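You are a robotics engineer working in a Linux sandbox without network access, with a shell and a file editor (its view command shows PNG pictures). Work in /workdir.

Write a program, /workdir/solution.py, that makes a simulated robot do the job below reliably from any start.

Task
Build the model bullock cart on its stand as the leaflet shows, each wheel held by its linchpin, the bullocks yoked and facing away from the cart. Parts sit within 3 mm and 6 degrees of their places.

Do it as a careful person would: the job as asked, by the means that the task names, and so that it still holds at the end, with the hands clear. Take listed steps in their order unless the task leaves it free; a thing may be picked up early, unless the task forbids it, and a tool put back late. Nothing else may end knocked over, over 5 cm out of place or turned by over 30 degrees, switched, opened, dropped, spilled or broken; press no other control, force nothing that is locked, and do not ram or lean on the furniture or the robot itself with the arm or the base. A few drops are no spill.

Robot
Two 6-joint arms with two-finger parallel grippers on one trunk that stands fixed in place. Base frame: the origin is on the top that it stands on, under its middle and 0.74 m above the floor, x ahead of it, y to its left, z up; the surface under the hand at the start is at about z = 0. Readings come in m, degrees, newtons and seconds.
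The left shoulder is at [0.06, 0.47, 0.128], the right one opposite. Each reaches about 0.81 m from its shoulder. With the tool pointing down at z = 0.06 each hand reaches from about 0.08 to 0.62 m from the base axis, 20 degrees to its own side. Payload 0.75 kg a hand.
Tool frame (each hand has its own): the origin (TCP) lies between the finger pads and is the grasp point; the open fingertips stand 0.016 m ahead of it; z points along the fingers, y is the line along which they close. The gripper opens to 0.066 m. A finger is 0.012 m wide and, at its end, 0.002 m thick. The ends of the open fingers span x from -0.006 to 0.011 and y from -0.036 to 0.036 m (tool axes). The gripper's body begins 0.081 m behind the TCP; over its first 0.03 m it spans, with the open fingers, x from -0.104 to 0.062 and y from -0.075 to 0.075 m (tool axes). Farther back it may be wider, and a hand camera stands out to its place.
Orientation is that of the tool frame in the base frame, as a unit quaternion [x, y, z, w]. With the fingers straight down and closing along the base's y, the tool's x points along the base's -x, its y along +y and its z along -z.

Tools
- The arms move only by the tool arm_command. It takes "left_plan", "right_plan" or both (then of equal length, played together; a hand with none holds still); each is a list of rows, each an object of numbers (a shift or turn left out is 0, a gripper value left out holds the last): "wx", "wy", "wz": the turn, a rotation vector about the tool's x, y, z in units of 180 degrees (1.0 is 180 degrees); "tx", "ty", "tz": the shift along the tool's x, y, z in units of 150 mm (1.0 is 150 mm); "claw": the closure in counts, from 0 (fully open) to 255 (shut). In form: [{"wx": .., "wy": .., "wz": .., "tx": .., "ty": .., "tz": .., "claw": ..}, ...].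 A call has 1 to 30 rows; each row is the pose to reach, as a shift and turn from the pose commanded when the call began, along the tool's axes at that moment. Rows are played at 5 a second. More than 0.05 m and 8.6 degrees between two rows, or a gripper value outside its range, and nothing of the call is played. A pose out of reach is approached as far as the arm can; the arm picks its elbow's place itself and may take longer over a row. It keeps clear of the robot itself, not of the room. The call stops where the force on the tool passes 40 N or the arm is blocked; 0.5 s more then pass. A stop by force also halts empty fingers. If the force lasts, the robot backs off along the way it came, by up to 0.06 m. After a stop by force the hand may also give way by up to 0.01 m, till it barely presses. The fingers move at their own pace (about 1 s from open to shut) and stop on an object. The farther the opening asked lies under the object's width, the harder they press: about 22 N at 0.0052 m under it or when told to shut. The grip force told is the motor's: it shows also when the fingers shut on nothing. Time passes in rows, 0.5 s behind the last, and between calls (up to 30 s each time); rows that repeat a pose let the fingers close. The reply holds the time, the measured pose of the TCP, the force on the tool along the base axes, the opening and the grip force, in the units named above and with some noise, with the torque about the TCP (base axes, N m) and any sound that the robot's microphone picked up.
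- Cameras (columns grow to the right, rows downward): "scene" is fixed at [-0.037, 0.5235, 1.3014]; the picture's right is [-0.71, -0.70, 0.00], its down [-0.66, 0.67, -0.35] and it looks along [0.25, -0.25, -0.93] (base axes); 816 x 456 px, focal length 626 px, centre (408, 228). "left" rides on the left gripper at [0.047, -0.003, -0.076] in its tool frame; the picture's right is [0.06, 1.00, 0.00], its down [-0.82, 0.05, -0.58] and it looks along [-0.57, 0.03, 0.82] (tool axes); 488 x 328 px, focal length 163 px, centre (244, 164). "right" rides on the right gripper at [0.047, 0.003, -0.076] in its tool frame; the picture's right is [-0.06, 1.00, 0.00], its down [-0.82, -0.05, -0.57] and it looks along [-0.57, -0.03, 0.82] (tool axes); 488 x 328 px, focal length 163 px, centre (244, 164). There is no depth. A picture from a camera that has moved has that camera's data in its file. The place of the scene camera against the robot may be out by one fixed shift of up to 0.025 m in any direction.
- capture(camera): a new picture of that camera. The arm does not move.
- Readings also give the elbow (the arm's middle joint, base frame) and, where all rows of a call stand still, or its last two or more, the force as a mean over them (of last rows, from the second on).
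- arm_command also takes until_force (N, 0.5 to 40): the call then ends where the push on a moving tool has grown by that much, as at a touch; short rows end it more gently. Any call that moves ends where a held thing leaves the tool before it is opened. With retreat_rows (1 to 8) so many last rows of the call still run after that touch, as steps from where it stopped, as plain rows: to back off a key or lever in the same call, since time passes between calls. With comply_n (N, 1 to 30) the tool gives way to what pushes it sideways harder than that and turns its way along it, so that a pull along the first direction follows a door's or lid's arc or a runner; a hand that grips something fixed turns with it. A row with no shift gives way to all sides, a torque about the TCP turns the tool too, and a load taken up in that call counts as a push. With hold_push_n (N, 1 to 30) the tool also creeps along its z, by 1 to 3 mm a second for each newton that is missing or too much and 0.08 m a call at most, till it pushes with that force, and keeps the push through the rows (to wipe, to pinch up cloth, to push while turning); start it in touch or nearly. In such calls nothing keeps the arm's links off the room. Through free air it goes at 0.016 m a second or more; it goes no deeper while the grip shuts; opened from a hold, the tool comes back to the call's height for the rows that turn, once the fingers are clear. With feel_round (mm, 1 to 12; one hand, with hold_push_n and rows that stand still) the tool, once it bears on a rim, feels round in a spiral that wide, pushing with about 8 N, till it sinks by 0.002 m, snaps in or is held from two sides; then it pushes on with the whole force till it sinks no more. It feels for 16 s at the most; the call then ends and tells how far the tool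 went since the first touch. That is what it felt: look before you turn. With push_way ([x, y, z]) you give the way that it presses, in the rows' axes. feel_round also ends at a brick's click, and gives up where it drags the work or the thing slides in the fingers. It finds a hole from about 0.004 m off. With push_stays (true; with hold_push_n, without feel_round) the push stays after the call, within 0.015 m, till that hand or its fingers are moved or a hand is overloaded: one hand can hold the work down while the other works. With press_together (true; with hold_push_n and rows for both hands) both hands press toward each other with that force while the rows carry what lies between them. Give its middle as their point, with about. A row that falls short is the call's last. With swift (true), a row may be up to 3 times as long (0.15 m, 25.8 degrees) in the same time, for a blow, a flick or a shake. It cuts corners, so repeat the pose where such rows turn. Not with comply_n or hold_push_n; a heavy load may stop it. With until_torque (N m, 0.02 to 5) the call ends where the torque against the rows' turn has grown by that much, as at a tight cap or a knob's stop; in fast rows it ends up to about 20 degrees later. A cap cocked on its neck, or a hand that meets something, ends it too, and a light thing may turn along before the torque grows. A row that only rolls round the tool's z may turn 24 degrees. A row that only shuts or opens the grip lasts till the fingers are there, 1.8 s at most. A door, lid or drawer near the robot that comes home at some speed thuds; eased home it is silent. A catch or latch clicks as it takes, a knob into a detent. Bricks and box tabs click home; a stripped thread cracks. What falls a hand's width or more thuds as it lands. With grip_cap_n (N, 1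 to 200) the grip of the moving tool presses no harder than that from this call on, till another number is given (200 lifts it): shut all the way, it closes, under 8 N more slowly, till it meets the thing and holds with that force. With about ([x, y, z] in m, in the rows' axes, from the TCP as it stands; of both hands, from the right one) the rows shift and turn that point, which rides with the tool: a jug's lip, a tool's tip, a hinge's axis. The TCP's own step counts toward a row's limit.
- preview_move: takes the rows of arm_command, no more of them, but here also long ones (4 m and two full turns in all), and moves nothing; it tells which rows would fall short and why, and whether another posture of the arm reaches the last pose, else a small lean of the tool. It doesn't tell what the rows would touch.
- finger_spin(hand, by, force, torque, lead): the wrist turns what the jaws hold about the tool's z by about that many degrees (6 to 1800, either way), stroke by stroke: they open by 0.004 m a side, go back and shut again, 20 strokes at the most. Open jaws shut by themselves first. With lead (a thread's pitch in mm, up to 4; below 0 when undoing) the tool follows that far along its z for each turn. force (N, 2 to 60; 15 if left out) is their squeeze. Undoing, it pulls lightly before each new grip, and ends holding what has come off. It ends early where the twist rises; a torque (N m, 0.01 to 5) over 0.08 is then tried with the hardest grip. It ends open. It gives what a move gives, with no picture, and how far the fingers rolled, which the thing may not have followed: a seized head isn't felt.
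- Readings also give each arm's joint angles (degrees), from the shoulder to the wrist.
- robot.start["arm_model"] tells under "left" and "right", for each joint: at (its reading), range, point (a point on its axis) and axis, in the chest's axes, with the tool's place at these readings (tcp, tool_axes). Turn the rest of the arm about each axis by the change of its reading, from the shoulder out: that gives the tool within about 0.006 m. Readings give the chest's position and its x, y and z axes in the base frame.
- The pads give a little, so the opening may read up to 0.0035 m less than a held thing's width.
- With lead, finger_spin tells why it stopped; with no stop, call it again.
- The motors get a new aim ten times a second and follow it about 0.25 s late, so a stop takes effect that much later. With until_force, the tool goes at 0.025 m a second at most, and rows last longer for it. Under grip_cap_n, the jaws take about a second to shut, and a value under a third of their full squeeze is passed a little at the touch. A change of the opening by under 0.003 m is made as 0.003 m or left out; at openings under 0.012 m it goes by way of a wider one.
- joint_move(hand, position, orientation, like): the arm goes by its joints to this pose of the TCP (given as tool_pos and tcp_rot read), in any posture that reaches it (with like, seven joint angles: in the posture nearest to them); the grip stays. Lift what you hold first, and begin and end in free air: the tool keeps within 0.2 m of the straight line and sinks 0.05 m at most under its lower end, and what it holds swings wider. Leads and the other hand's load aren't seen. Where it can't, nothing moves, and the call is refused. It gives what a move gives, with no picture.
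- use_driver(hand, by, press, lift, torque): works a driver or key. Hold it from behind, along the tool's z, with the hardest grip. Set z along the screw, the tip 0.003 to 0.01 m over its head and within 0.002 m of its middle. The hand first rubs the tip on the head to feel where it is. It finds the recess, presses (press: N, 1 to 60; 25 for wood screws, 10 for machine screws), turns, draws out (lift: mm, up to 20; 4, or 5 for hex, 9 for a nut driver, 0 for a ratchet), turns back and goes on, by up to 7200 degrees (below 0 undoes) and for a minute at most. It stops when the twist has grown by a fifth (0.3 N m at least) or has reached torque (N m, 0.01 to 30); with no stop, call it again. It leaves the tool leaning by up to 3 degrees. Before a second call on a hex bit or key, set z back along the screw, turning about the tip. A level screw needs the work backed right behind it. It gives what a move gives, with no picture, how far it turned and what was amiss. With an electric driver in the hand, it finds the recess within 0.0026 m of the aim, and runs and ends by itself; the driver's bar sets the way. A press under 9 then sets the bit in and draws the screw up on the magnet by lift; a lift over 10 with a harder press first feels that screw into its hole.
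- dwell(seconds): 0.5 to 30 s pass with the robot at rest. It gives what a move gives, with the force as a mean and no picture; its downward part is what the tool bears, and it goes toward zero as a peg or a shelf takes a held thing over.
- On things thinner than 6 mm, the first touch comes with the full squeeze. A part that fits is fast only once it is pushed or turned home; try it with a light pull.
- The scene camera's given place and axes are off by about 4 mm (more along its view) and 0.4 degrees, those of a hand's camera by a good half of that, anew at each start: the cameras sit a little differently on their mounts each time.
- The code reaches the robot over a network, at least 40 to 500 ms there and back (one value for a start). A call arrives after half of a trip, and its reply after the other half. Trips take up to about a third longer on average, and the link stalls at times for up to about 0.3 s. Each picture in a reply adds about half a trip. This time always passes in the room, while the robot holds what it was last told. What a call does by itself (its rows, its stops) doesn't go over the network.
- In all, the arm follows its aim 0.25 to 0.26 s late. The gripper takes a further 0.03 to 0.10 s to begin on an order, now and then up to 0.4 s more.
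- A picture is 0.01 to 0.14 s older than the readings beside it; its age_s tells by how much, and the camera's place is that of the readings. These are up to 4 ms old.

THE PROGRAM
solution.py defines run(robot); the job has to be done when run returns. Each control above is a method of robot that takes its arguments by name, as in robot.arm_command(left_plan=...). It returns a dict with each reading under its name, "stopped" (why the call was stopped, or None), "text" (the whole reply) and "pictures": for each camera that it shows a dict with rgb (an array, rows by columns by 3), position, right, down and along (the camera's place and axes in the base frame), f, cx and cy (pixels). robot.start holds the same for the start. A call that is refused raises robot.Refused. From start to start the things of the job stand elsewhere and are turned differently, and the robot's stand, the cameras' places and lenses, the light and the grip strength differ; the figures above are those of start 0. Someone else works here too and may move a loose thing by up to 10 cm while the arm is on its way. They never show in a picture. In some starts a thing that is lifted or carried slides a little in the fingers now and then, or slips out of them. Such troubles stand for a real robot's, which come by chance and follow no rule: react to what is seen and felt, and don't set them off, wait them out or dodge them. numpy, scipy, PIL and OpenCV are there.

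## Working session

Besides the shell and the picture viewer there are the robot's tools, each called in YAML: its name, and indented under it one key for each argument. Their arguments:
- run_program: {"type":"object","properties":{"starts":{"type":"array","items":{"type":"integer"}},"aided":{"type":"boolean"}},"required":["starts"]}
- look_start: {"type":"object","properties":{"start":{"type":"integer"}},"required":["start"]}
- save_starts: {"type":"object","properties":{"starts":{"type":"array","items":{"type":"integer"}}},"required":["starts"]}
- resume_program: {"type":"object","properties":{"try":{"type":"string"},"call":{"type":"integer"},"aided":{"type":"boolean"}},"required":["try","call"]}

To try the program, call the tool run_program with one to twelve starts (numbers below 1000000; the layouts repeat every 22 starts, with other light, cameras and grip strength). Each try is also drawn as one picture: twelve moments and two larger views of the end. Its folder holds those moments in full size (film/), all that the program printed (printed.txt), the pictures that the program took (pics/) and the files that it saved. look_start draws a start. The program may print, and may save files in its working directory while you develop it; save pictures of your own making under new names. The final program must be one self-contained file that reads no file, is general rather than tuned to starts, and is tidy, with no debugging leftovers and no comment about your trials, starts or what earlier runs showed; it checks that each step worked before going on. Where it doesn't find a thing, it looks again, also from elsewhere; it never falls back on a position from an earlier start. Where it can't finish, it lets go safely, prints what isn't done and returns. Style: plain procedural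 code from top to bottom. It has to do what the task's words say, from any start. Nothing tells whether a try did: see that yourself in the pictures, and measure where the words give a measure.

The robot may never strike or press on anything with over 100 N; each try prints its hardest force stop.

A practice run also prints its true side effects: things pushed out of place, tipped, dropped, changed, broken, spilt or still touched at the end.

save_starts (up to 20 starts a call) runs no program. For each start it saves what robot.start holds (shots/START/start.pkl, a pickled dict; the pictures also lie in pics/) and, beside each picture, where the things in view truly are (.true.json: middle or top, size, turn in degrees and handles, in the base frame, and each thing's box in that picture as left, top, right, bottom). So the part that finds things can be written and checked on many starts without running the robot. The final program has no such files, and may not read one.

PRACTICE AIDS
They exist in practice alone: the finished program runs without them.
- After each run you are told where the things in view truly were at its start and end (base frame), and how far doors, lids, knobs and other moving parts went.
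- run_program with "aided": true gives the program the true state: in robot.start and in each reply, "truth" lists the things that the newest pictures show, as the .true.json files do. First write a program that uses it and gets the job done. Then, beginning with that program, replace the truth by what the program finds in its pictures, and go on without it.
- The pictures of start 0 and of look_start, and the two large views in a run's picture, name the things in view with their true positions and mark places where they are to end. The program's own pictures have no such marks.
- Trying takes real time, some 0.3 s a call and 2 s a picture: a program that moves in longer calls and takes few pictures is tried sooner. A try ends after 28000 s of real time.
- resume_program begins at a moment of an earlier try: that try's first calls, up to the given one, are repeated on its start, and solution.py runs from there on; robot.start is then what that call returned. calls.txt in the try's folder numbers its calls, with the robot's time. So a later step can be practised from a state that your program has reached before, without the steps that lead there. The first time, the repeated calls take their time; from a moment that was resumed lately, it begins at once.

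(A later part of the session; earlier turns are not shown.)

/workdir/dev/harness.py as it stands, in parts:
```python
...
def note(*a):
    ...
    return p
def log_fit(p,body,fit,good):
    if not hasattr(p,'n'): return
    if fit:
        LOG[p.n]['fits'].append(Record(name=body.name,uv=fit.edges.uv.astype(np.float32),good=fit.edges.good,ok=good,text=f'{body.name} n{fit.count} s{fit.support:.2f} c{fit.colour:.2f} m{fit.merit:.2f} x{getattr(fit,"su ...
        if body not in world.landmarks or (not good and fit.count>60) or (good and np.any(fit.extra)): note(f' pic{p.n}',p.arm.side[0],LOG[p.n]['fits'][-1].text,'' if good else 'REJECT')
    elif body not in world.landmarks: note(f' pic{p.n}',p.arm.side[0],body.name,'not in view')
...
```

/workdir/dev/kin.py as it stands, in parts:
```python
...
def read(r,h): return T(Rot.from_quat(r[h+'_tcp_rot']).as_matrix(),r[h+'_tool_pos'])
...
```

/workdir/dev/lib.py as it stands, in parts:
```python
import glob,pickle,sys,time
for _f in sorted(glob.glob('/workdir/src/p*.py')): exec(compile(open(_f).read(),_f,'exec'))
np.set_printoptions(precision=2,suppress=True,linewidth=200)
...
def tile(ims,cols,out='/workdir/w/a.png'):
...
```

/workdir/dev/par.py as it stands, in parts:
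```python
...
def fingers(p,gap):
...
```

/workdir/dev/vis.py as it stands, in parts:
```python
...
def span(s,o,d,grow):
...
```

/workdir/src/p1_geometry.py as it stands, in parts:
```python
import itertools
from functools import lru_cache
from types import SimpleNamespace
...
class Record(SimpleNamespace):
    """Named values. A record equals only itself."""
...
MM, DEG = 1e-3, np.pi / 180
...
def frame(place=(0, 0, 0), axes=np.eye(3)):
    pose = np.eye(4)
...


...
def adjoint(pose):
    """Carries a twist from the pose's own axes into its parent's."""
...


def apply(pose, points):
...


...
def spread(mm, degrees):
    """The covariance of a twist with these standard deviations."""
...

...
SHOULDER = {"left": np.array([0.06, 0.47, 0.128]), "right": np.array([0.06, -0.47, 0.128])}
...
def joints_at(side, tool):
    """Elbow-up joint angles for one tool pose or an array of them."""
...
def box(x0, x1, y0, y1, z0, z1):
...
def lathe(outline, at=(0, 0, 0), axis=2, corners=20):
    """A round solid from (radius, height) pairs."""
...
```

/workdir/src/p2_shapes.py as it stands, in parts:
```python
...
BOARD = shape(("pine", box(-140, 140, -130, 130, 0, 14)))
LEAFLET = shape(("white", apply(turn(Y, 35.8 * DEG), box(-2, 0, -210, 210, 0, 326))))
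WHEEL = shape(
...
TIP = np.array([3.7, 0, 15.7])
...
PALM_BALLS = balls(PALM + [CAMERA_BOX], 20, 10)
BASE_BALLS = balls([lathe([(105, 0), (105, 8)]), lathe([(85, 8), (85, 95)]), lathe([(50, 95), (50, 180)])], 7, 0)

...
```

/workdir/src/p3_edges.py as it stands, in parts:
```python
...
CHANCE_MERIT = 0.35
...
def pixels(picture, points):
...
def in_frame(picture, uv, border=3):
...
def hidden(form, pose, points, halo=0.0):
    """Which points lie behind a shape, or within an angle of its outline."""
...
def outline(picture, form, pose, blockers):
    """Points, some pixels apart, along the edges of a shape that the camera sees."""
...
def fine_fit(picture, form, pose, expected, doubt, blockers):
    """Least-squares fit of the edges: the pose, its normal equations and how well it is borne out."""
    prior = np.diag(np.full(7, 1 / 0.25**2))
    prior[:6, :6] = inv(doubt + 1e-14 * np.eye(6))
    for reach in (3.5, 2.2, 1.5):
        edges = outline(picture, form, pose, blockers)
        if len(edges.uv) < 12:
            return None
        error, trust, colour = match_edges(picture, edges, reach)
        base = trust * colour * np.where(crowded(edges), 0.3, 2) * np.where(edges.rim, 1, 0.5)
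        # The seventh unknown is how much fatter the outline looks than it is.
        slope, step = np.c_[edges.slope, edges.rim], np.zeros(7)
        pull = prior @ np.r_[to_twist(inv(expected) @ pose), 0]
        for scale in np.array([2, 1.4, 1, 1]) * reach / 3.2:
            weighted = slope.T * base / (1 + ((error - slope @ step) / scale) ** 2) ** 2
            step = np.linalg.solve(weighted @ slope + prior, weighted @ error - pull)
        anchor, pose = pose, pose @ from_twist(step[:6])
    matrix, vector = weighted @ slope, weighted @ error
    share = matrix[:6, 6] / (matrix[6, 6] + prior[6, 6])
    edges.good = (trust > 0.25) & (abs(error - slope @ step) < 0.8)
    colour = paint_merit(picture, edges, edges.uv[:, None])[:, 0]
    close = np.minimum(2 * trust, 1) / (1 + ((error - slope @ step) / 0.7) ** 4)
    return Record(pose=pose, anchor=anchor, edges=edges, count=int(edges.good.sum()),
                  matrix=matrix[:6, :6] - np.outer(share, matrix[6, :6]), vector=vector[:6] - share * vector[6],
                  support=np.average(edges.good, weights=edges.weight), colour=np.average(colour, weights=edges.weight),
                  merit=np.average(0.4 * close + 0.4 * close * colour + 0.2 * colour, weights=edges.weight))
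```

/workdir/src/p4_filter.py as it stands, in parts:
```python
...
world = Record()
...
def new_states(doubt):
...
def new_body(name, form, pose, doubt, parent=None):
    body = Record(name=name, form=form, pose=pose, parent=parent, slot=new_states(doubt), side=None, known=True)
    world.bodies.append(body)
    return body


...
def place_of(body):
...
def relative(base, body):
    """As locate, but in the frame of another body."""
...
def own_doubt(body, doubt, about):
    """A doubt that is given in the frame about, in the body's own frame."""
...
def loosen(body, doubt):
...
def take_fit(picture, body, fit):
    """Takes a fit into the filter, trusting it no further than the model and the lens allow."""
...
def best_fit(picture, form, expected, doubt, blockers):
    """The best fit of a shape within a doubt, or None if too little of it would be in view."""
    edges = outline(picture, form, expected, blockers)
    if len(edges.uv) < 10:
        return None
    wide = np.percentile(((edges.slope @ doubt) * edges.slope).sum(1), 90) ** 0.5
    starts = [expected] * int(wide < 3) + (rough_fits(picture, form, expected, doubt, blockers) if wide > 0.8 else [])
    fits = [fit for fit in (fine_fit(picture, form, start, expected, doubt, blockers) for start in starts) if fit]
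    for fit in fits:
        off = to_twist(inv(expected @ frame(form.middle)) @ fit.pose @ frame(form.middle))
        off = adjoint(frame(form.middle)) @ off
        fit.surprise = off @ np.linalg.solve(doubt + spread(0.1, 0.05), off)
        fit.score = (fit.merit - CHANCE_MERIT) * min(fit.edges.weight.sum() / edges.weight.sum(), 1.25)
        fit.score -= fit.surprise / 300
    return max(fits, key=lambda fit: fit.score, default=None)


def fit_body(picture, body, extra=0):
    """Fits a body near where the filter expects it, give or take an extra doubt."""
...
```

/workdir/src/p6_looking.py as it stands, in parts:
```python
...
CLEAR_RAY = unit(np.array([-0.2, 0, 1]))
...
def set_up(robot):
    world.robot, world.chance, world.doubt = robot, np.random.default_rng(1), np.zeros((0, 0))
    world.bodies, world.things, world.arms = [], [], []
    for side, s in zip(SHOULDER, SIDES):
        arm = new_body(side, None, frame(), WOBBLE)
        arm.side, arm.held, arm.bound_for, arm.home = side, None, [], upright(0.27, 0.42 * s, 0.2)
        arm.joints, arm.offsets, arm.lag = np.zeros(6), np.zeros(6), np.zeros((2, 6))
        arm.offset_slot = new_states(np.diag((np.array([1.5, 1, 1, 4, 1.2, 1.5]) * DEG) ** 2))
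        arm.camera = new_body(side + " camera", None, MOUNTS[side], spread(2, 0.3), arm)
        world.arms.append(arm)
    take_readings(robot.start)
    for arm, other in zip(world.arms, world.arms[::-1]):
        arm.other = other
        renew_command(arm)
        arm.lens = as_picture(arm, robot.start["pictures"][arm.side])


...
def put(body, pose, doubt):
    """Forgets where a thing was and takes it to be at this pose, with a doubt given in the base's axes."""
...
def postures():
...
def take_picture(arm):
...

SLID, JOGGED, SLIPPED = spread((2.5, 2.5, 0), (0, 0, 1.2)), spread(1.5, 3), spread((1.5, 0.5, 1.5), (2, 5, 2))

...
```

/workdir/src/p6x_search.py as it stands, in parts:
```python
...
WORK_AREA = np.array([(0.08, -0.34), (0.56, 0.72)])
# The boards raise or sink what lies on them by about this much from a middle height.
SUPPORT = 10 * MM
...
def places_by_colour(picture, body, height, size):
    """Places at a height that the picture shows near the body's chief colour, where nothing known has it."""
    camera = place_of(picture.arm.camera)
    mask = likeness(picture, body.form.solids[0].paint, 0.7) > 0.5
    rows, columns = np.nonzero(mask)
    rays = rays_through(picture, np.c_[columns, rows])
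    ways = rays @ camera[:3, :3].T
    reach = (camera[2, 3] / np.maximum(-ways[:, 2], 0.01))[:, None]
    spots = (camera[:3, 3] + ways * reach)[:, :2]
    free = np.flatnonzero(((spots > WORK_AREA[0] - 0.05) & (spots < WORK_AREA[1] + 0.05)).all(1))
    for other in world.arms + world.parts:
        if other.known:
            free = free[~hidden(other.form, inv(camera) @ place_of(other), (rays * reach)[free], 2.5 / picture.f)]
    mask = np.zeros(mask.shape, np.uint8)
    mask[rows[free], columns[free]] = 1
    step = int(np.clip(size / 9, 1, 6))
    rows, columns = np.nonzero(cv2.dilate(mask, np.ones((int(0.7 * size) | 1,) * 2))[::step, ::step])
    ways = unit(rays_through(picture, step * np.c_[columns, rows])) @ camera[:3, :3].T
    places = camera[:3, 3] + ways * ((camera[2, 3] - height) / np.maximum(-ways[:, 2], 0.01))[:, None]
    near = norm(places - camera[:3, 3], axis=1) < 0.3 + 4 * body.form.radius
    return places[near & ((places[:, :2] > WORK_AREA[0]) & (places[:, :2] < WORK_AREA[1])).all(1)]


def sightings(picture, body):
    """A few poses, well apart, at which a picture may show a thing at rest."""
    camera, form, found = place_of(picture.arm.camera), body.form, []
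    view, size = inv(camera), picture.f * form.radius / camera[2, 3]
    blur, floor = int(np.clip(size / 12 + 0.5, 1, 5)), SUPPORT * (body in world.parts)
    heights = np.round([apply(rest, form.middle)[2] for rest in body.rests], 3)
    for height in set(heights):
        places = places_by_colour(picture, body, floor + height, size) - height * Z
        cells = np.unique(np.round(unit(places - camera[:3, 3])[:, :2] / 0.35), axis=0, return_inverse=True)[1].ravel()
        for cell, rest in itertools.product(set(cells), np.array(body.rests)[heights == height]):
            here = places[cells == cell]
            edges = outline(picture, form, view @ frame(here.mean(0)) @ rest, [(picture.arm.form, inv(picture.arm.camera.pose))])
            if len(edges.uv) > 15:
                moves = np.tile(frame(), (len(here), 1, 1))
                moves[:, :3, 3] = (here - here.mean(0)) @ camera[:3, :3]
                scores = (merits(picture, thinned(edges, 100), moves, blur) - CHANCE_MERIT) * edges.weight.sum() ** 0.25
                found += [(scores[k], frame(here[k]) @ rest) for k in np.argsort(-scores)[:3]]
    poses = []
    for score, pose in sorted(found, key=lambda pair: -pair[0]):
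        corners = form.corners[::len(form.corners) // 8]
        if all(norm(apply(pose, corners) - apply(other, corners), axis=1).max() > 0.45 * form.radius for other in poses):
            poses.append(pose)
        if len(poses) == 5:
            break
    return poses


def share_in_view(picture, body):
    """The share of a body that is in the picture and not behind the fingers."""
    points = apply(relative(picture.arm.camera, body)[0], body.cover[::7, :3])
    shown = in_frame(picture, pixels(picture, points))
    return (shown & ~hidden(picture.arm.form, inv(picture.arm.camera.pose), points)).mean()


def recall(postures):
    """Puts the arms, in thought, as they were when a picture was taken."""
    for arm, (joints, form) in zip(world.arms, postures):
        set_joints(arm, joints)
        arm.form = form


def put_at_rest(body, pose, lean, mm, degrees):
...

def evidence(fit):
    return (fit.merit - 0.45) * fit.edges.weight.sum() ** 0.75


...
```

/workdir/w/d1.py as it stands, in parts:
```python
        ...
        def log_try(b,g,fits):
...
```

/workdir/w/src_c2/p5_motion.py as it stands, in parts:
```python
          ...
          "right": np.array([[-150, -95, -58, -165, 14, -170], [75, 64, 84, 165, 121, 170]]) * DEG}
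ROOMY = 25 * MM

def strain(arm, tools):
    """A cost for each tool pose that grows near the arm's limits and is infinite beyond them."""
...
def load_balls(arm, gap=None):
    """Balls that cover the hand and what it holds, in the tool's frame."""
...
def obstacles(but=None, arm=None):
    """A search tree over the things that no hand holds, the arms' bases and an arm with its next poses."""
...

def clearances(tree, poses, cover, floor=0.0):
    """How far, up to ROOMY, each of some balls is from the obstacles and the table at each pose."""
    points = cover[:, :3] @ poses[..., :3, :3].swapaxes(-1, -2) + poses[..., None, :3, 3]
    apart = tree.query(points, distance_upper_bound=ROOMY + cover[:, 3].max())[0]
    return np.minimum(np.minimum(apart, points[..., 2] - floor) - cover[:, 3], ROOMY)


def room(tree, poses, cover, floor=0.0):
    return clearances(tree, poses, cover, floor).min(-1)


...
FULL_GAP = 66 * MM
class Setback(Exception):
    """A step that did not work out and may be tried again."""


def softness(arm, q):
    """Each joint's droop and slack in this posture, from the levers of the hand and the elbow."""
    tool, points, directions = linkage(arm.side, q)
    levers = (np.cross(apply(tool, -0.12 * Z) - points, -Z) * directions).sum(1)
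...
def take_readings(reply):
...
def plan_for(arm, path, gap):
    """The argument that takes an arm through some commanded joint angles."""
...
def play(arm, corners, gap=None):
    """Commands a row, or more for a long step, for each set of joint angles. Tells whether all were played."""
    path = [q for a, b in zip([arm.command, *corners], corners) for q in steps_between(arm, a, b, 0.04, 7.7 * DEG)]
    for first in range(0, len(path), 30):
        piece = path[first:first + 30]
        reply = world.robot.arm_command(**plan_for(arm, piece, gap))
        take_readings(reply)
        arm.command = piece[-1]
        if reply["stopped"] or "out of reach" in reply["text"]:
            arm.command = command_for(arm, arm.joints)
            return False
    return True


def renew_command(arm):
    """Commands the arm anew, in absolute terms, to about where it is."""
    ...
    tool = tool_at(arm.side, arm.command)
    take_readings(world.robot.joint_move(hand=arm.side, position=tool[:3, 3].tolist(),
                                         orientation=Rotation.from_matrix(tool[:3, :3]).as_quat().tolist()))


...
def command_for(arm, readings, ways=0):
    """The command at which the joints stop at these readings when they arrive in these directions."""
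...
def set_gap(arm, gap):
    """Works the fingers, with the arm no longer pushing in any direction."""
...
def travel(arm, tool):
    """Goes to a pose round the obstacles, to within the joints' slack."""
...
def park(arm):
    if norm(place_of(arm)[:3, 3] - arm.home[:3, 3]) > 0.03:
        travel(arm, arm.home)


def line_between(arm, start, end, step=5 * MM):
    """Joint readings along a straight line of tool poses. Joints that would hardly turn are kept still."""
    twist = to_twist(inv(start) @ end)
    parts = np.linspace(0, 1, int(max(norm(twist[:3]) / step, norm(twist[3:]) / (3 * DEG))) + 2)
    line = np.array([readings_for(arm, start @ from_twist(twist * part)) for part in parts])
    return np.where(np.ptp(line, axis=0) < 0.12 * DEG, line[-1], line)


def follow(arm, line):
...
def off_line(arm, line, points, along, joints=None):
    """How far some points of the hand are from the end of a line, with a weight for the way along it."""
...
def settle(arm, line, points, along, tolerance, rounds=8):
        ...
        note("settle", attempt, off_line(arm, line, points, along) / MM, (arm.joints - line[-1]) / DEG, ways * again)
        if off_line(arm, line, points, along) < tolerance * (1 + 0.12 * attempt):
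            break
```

```bash
cd /workdir; python3 - <<'E'
def edit(p,*pairs):
    p='/workdir/src/'+p; s=open(p).read()
    for a,b in pairs:
        assert a in s,(p,a); s=s.replace(a,b)
    open(p,'w').write(s)
edit('p2_shapes.py',("lathe([(105, 0), (105, 8)]), lathe([(85, 8), (85, 95)]), lathe([(50, 95), (50, 180)])","lathe([(105, 0), (105, 7)]), lathe([(75, 7), (75, 80)]), lathe([(50, 80), (50, 180)])"),
 ("box(-2, 0, -210, 210, 0, 326)","box(-2, 0, -240, 240, 0, 326)"))
edit('p4_filter.py',("        fit.score -= fit.surprise / 300\n","        fit.score -= fit.surprise / 300\n        fit.evidence = (fit.merit - CHANCE_MERIT) * fit.edges.weight.sum() ** 0.5 - 1\n"))
edit('p5_motion.py',("ROOMY = 25 * MM","ROOMY, CLUTTER = 25 * MM, 60 * MM"),
('''def clearances(tree, poses, cover, floor=0.0):
    """How far, up to ROOMY, each of some balls is from the obstacles and the table at each pose."""
    points = cover[:, :3] @ poses[..., :3, :3].swapaxes(-1, -2) + poses[..., None, :3, 3]
    apart = tree.query(points, distance_upper_bound=ROOMY + cover[:, 3].max())[0]
    return np.minimum(np.minimum(apart, points[..., 2] - floor) - cover[:, 3], ROOMY)


def room(tree, poses, cover, floor=0.0):
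    return clearances(tree, poses, cover, floor).min(-1)
''','''def clearances(tree, poses, cover, floor=0.0, clutter=-1.0):
    """How far, up to ROOMY, some balls are at each pose from the obstacles, a floor and clutter beside the boards."""
    points = cover[:, :3] @ poses[..., :3, :3].swapaxes(-1, -2) + poses[..., None, :3, 3]
    apart = tree.query(points, distance_upper_bound=ROOMY + cover[:, 3].max())[0]
    beside = (points[..., 1] < world.span[0]) | (points[..., 1] > world.span[1])
    height = points[..., 2] - np.where(beside, max(floor, clutter), floor)
    return np.minimum(np.minimum(apart, height) - cover[:, 3], ROOMY)


def room(tree, poses, cover, floor=0.0):
    """The least clearance at each pose for a move that need not go near anything."""
    return clearances(tree, poses, cover, max(floor, world.floor), CLUTTER).min(-1)
'''),
('''        reply = world.robot.arm_command(**plan_for(arm, piece, gap))
        take_readings(reply)
        arm.command = piece[-1]
        if reply["stopped"] or "out of reach" in reply["text"]:
            arm.command = command_for(arm, arm.joints)
            return False
''','''        try:
            reply = world.robot.arm_command(**plan_for(arm, piece, gap))
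        except world.robot.Refused:
            return False
        take_readings(reply)
        arm.command = piece[-1]
        if reply["stopped"] or "out of reach" in reply["text"]:
            renew_command(arm)
            return False
'''),
('''    take_readings(world.robot.joint_move(hand=arm.side, position=tool[:3, 3].tolist(),
                                         orientation=Rotation.from_matrix(tool[:3, :3]).as_quat().tolist()))
''','''    with suppress(world.robot.Refused):
        take_readings(world.robot.joint_move(hand=arm.side, position=tool[:3, 3].tolist(),
                                             orientation=Rotation.from_matrix(tool[:3, :3]).as_quat().tolist()))
'''),
('''        travel(arm, arm.home)
''','''        travel(arm, arm.home)
        renew_command(arm)


def travel_to_any(arm, tools):
    for tool in tools:
        with suppress(Setback):
            travel(arm, tool)
            return True
    return False
'''),
('''        if off_line(arm, line, points, along) < tolerance * (1 + 0.12 * attempt):
            break
''','''        if off_line(arm, line, points, along) < tolerance * (1 + 0.12 * attempt):
            break
        if attempt > 1 and off_line(arm, line, points, along) > 3.5 * MM:
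            raise Setback("something is in the way of the %s hand" % arm.side)
'''))
edit('p1_geometry.py',("from functools","from contextlib import suppress\nfrom functools"))
edit('p6x_search.py',
("for other in world.arms + world.parts:","for other in world.arms + world.parts + [world.leaflet]:"),
("            edges = outline(picture, form, view @ frame(here.mean(0)) @ rest, [(picture.arm.form, inv(picture.arm.camera.pose))])","            edges = outline(picture, form, view @ frame(here.mean(0)) @ rest, [own_hand(picture.arm)])"),
("hidden(picture.arm.form, inv(picture.arm.camera.pose), points)","hidden(*own_hand(picture.arm), points)"))
s=open('/workdir/src/p6x_search.py').read()
a=s.index('def share_in_view'); b=s.index('def recall'); s=s[:a]+s[b:]
s=s[:s.index('def evidence')]+'''@lru_cache(300)
def guesses(picture, body, lean):
    """The best sightings of a thing in a picture, each with its fit."""
    recall(picture.postures)
    found = []
    for pose in sightings(picture, body):
        put_at_rest(body, pose, lean, 3 + 0.04 * body.form.radius / MM, 6)
        fit = fit_body(picture, body) if share_in_view(picture, body) > 0.55 else None
        if fit and fit.evidence > -0.4:
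            found.append(Record(picture=picture, pose=pose, fit=fit, promise=fit.evidence * fit.merit + 1))
    return sorted(found, key=lambda guess: -guess.promise)[:3]


def try_out(body, guess, pictures, lean):
    """Takes a guess for true and follows it through the other pictures. Gives the evidence of each."""
    recall(guess.picture.postures)
    put_at_rest(body, guess.pose, lean, 40, 20)
    take_fit(guess.picture, body, guess.fit)
    loose, evidence, shown = body in world.parts, [guess.fit.evidence], []
    for picture in pictures:
        recall(picture.postures)
        share, distance = share_in_view(picture, body), norm(middle_of(body) - place_of(picture.arm.camera)[:3, 3])
        if picture is not guess.picture and share > (0.6 if loose else 0.3) and distance < 0.3 + 3 * body.form.radius:
            shown.append((distance / share, picture))
    for _, picture in sorted(shown, key=lambda pair: pair[0])[:4 if loose else 11]:
        recall(picture.postures)
        fit = fit_body(picture, body)
        if fit:
            evidence.append(fit.evidence)
            if is_sound(fit) and (loose or fit.merit > 0.6):
                take_fit(picture, body, fit)
    log_try(body, guess, evidence)
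    return np.array(evidence)


def beliefs():
    return world.doubt.copy(), [dict(vars(body)) for body in world.bodies]


def believe(doubt, bodies):
    world.doubt = doubt.copy()
    for body, values in zip(world.bodies, bodies):
        vars(body).update(values)


def identify(body, pictures, lean):
    """Puts a thing where some pictures agree best that it is; it counts as known if they bear that out."""
    now, before = postures(), beliefs()
    found = [guess for picture in pictures for guess in guesses(picture, body, lean)]
    best, after = np.array([-1.0]), before
    for guess in sorted(found, key=lambda guess: -guess.promise)[:8 if body in world.parts else 4]:
        believe(*before)
        evidence = try_out(body, guess, pictures, lean)
        guess.promise = min(guess.promise, evidence.sum() + 1)
        if evidence.sum() > best.sum():
            best, after = evidence, beliefs()
    believe(*after)
    if best.sum() < 1.3 or (best > 0.1).sum() < 2 or best.mean() < 0.3:
        pose = body.pose
        believe(*before)
        body.pose, body.known = pose, False
    note("identify", body.name, body.known, best, middle_of(body) / MM)
    recall(now)


def pictures_of(point, arms, distance):
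    """A picture of a point from above, with the first of some arms that gets there."""
    for arm in arms:
        with suppress(Setback):
            tools = views_of(arm, point, (distance, distance + 0.04), 0, 40)[0][:25]
            if len(tools):
                park(arm.other)
            if travel_to_any(arm, world.chance.permutation(tools)[:3]):
                return [take_picture(arm)]
    return []


def keep_above_the_unknown():
    heights = [apply(rest, body.form.corners)[:, 2].max() for body in world.landmarks + world.parts
               for rest in body.rests if not body.known]
    world.floor = max(heights, default=0) + SUPPORT


def find(body, pictures):
    """Looks from ever more places, adding to the pictures, until a thing is found."""
    body.known, looked = False, [-9 * Z]
    keep_above_the_unknown()
    for attempt in range(45):
        identify(body, pictures, 2 if attempt < 20 else 12)
        if body.known:
            break
        point, distance = np.clip(middle_of(body), (*WORK_AREA[0], 0), (*WORK_AREA[1], 0.09)), world.floor + 0.11
        if (norm(looked - point, axis=1) < 0.03).sum() >= 2:
            visits = (norm(SPOTS[:, None] - looked, axis=2) < 0.01).sum(1)
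            point, distance = SPOTS[np.argmin(visits + norm(SPOTS - point, axis=1))], 0.22
        looked.append(point)
        pictures += pictures_of(point, free_arms(point), distance)
    world.floor, body.misses = 0, 0
    if not body.known:
        raise Defeat("the %s is nowhere to be seen" % body.name)


def survey():
    """Looks over the table with both hands and finds the stand, the boards and the parts."""
    keep_above_the_unknown()
    pictures = []
    for arm in world.arms:
        for gap in (20 * MM, FULL_GAP):
            set_gap(arm, gap)
            picture = take_picture(arm)
            see(picture, arm, (0,))
        pictures.append(picture)
    left, right = world.arms
    for arm, spots in ((right, SPOTS[SPOTS[:, 1] < 0.25][::-1]), (left, SPOTS[SPOTS[:, 1] > 0.05])):
        for spot in spots:
            pictures += pictures_of(spot, [arm], 0.23)
    for body in world.landmarks:
        find(body, pictures)
    # The leaflet leans away behind all three, and other things lie to either side of them.
    corners = np.vstack([apply(place_of(body), body.form.corners) for body in world.landmarks])
    world.span = corners[:, 1].min() - 0.02, corners[:, 1].max() + 0.06
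    put(world.leaflet, frame((corners[:, 0].max() + 0.01, middle_of(world.stand)[1], 0)), spread(1, 1))
    for part in sorted(world.parts, key=lambda part: -part.form.radius):
        find(part, pictures)
'''
s=s.replace('''# The boards raise''','''SPOTS = np.array([(x, y, 0.02) for k, y in enumerate(np.linspace(-0.22, 0.62, 7)) for x in (0.21, 0.38)[::(-1) ** k]])
# The boards raise''')
open('/workdir/src/p6x_search.py','w').write(s)
edit('p5_motion.py',('''    """A step that did not work out and may be tried again."""
''','''    """A step that did not work out and may be tried again."""


class Defeat(Exception):
    """Something that keeps the job from being finished."""
'''))
s=open('/workdir/src/p6_looking.py').read()
s=s[:s.index('SLID, JOGGED')]+'''def own_hand(arm):
    """The hand as it blocks the view of its own camera."""
    return arm.form, inv(arm.camera.pose)


def middle_of(body):
    return apply(place_of(body), body.form.middle)


def share_in_view(picture, body):
    """The share of a body that is in the picture and not behind the fingers."""
    points = apply(relative(picture.arm.camera, body)[0], body.cover[::7, :3])
    return (in_frame(picture, pixels(picture, points)) & ~hidden(*own_hand(picture.arm), points)).mean()


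SLID, JOGGED, SLIPPED = spread((2.5, 2.5, 0), (0, 0, 1.2)), spread(1.5, 3), spread((1.3, 0.4, 1.3), (1.3, 4, 1.3))


def likely_shift(body):
    """The doubt of a body that was disturbed. A held one mostly slides down between the pads."""
    if body.parent in world.arms:
        tool = place_of(body.parent)
        down = np.r_[tool[2, :3] * (1, 0, 1) * 2 * MM, 0, 0, 0]
        return own_doubt(body, SLIPPED + np.outer(down, down), tool @ frame((TIP - 5 * Z) * MM))
    return own_doubt(body, SLID if body is world.stand else JOGGED, frame(middle_of(body)))


def disturb(body, size):
    loosen(body, likely_shift(body) * size**2)


def is_sound(fit):
    return fit.count >= 15 and fit.support > 0.5 and fit.evidence > -0.1 and fit.surprise < 45


def see(picture, body, widenings=(0, 1, 3.5)):
    """Fits a body, farther afield while the fit is poor, and takes the best fit in. None: it is not in view."""
    best, extra = None, 0
    for wider in widenings:
        fit = fit_body(picture, body, likely_shift(body) * wider**2)
        if fit and (not best or fit.score > best.score + 0.025 + 0.4 / len(fit.edges.uv) ** 0.5):
            best, extra = fit, likely_shift(body) * wider**2
        if not best or best.merit > 0.72:
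            break
    good = best and is_sound(best)
    log_fit(picture, body, best, good, extra)
    if good:
        loosen(body, extra)
        take_fit(picture, body, best)
        body.misses = 0
    elif best and best.edges.weight.sum() > 40:
        body.misses += 1
    return good


def look(arm, body):
    """Takes a picture and fits what is fixed, then a body. Tells, as see does, whether that was seen."""
    picture = take_picture(arm)
    for mark in world.landmarks + [world.bed] * world.bed.done:
        if mark is not body and mark.known:
            see(picture, mark, (0,) if mark.form is BOARD else (0, 1, 3.5))
    if body is arm.other.held:
        see(picture, arm.other, (0,))
    return see(picture, body)


def views_of(arm, point, distances, steepest, flattest):
    """Tool poses, the easiest first, from which the camera looks past the fingers at a point."""
    chance, count = world.chance, 2500
    angles = np.c_[chance.uniform(0, 360, count), 180 - chance.uniform(steepest, flattest, count),
                   chance.uniform(0, 360, count)]
    tools = np.tile(frame(), (count, 1, 1))
    tools[:, :3, :3] = Rotation.from_euler("ZYZ", angles, degrees=True).as_matrix()
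    seen_at = arm.camera.pose[:3, 3] + CLEAR_RAY * chance.uniform(*distances, (count, 1))
    tools[:, :3, 3] = point - (tools[:, :3, :3] @ seen_at[..., None])[..., 0]
    costs = strain(arm, tools) + 0.25 * abs(joints_at(arm.side, tools) - arm.joints).max(1)
    costs[norm((tools[:, :3, 3] - SHOULDER[arm.side])[:, :2], axis=1) < 0.17] = np.inf
    order = np.argsort(costs)[:min(200, np.isfinite(costs).sum())]
    tree = obstacles(arm=arm.other if arm.other.held else None)
    order = order[room(tree, tools[order], load_balls(arm), 0.02) > 16 * MM]
    return tools[order], costs[order]


def view_gain(arm, tool, body, ahead):
    """How much a picture from this pose would tell of a body, once that and its holder have moved ahead."""
    view = inv(tool @ arm.camera.pose)
    others = [other for other in world.things if other.known and other is not body]
    blockers = [own_hand(arm)] + [(other.form, view @ place_of(other)) for other in others]
    if arm.other.held:
        blockers.append((arm.other.form, view @ ahead @ place_of(arm.other)))
    edges = outline(arm.lens, body.form, view @ ahead @ place_of(body), blockers)
    weight = edges.weight.copy()
    for other in set(others) & set(world.parts) - {getattr(body, "base", None)}:
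        weight[hidden(other.form, view @ place_of(other), edges.points * 3)] *= 0.15
    doubt = world.doubt[body.slot, body.slot] + 0.03 * likely_shift(body)
    return np.linalg.slogdet(np.eye(6) + 5 * doubt @ (edges.slope.T * weight) @ edges.slope)[1]


def good_views(arm, body, distances, ahead=frame()):
    """The tool poses from which an empty hand's camera would learn most about a body."""
    tools, costs = (column[:45] for column in views_of(arm, apply(ahead, middle_of(body)), distances, 10, 100))
    gains = np.array([view_gain(arm, tool, body, ahead) for tool in tools])
    useful = np.flatnonzero(gains > 2)
    note("views", arm.side, body.name, len(useful), len(tools), float(gains.max(initial=0)), distances)
    return tools[useful[np.argsort(1.5 * costs[useful] - gains[useful])[:3]]]


def free_arms(point):
    """The arms that hold nothing, the nearest to a point first."""
    return sorted((arm for arm in world.arms if not arm.held), key=lambda arm: norm(point - SHOULDER[arm.side]))


def inspect(body):
    """Looks at a body from a good place. Tells whether it was seen."""
    near = 0.1 + 0.5 * body.form.radius
    for distances, arm in itertools.product(((near, near + 0.06), (0.2, 0.3)), free_arms(middle_of(body))):
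        tools = good_views(arm, body, distances)
        if len(tools) and not arm.other.held:
            park(arm.other)
        if travel_to_any(arm, tools):
            return look(arm, body)
    return False


def vagueness(body, points, ways=np.eye(3)):
    """The largest standard deviation, along some directions of its base, of some points of a part."""
    pose, slope = relative(body.base, body)
    slopes = [ways @ pose[:3, :3] @ adjoint(frame(-point))[:3] @ slope for point in points]
    return max(np.linalg.eigvalsh(slope @ world.doubt @ slope.T)[-1] for slope in slopes) ** 0.5
'''
s=s.replace("world.bodies, world.things, world.arms = [], [], []\n","world.bodies, world.things, world.arms = [], [], []\n    world.floor, world.span = 0, (-1, 1)\n")
open('/workdir/src/p6_looking.py','w').write(s)
edit('p4_filter.py',("slot=new_states(doubt), side=None, known=True)","slot=new_states(doubt),\n                  side=None, known=True, misses=0)"))
E
sed -i 's/^def log_fit(p,body,fit,good):/def log_try(b,g,ev): pass\nlib.log_try=log_try\ndef log_fit(p,body,fit,good,extra=0):\n    if fit: fit.extra=extra/; s/c{fit.colour:.2f} m{fit.merit:.2f}/m{fit.merit:.2f} e{fit.evidence:.1f}/' dev/harness.py; sed -i 's/support=np.average(edges.good, weights=edges.weight), colour=np.average(colour, weights=edges.weight),/support=np.average(edges.good, weights=edges.weight),/' src/p3_edges.py
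```

```text
(no output)
```

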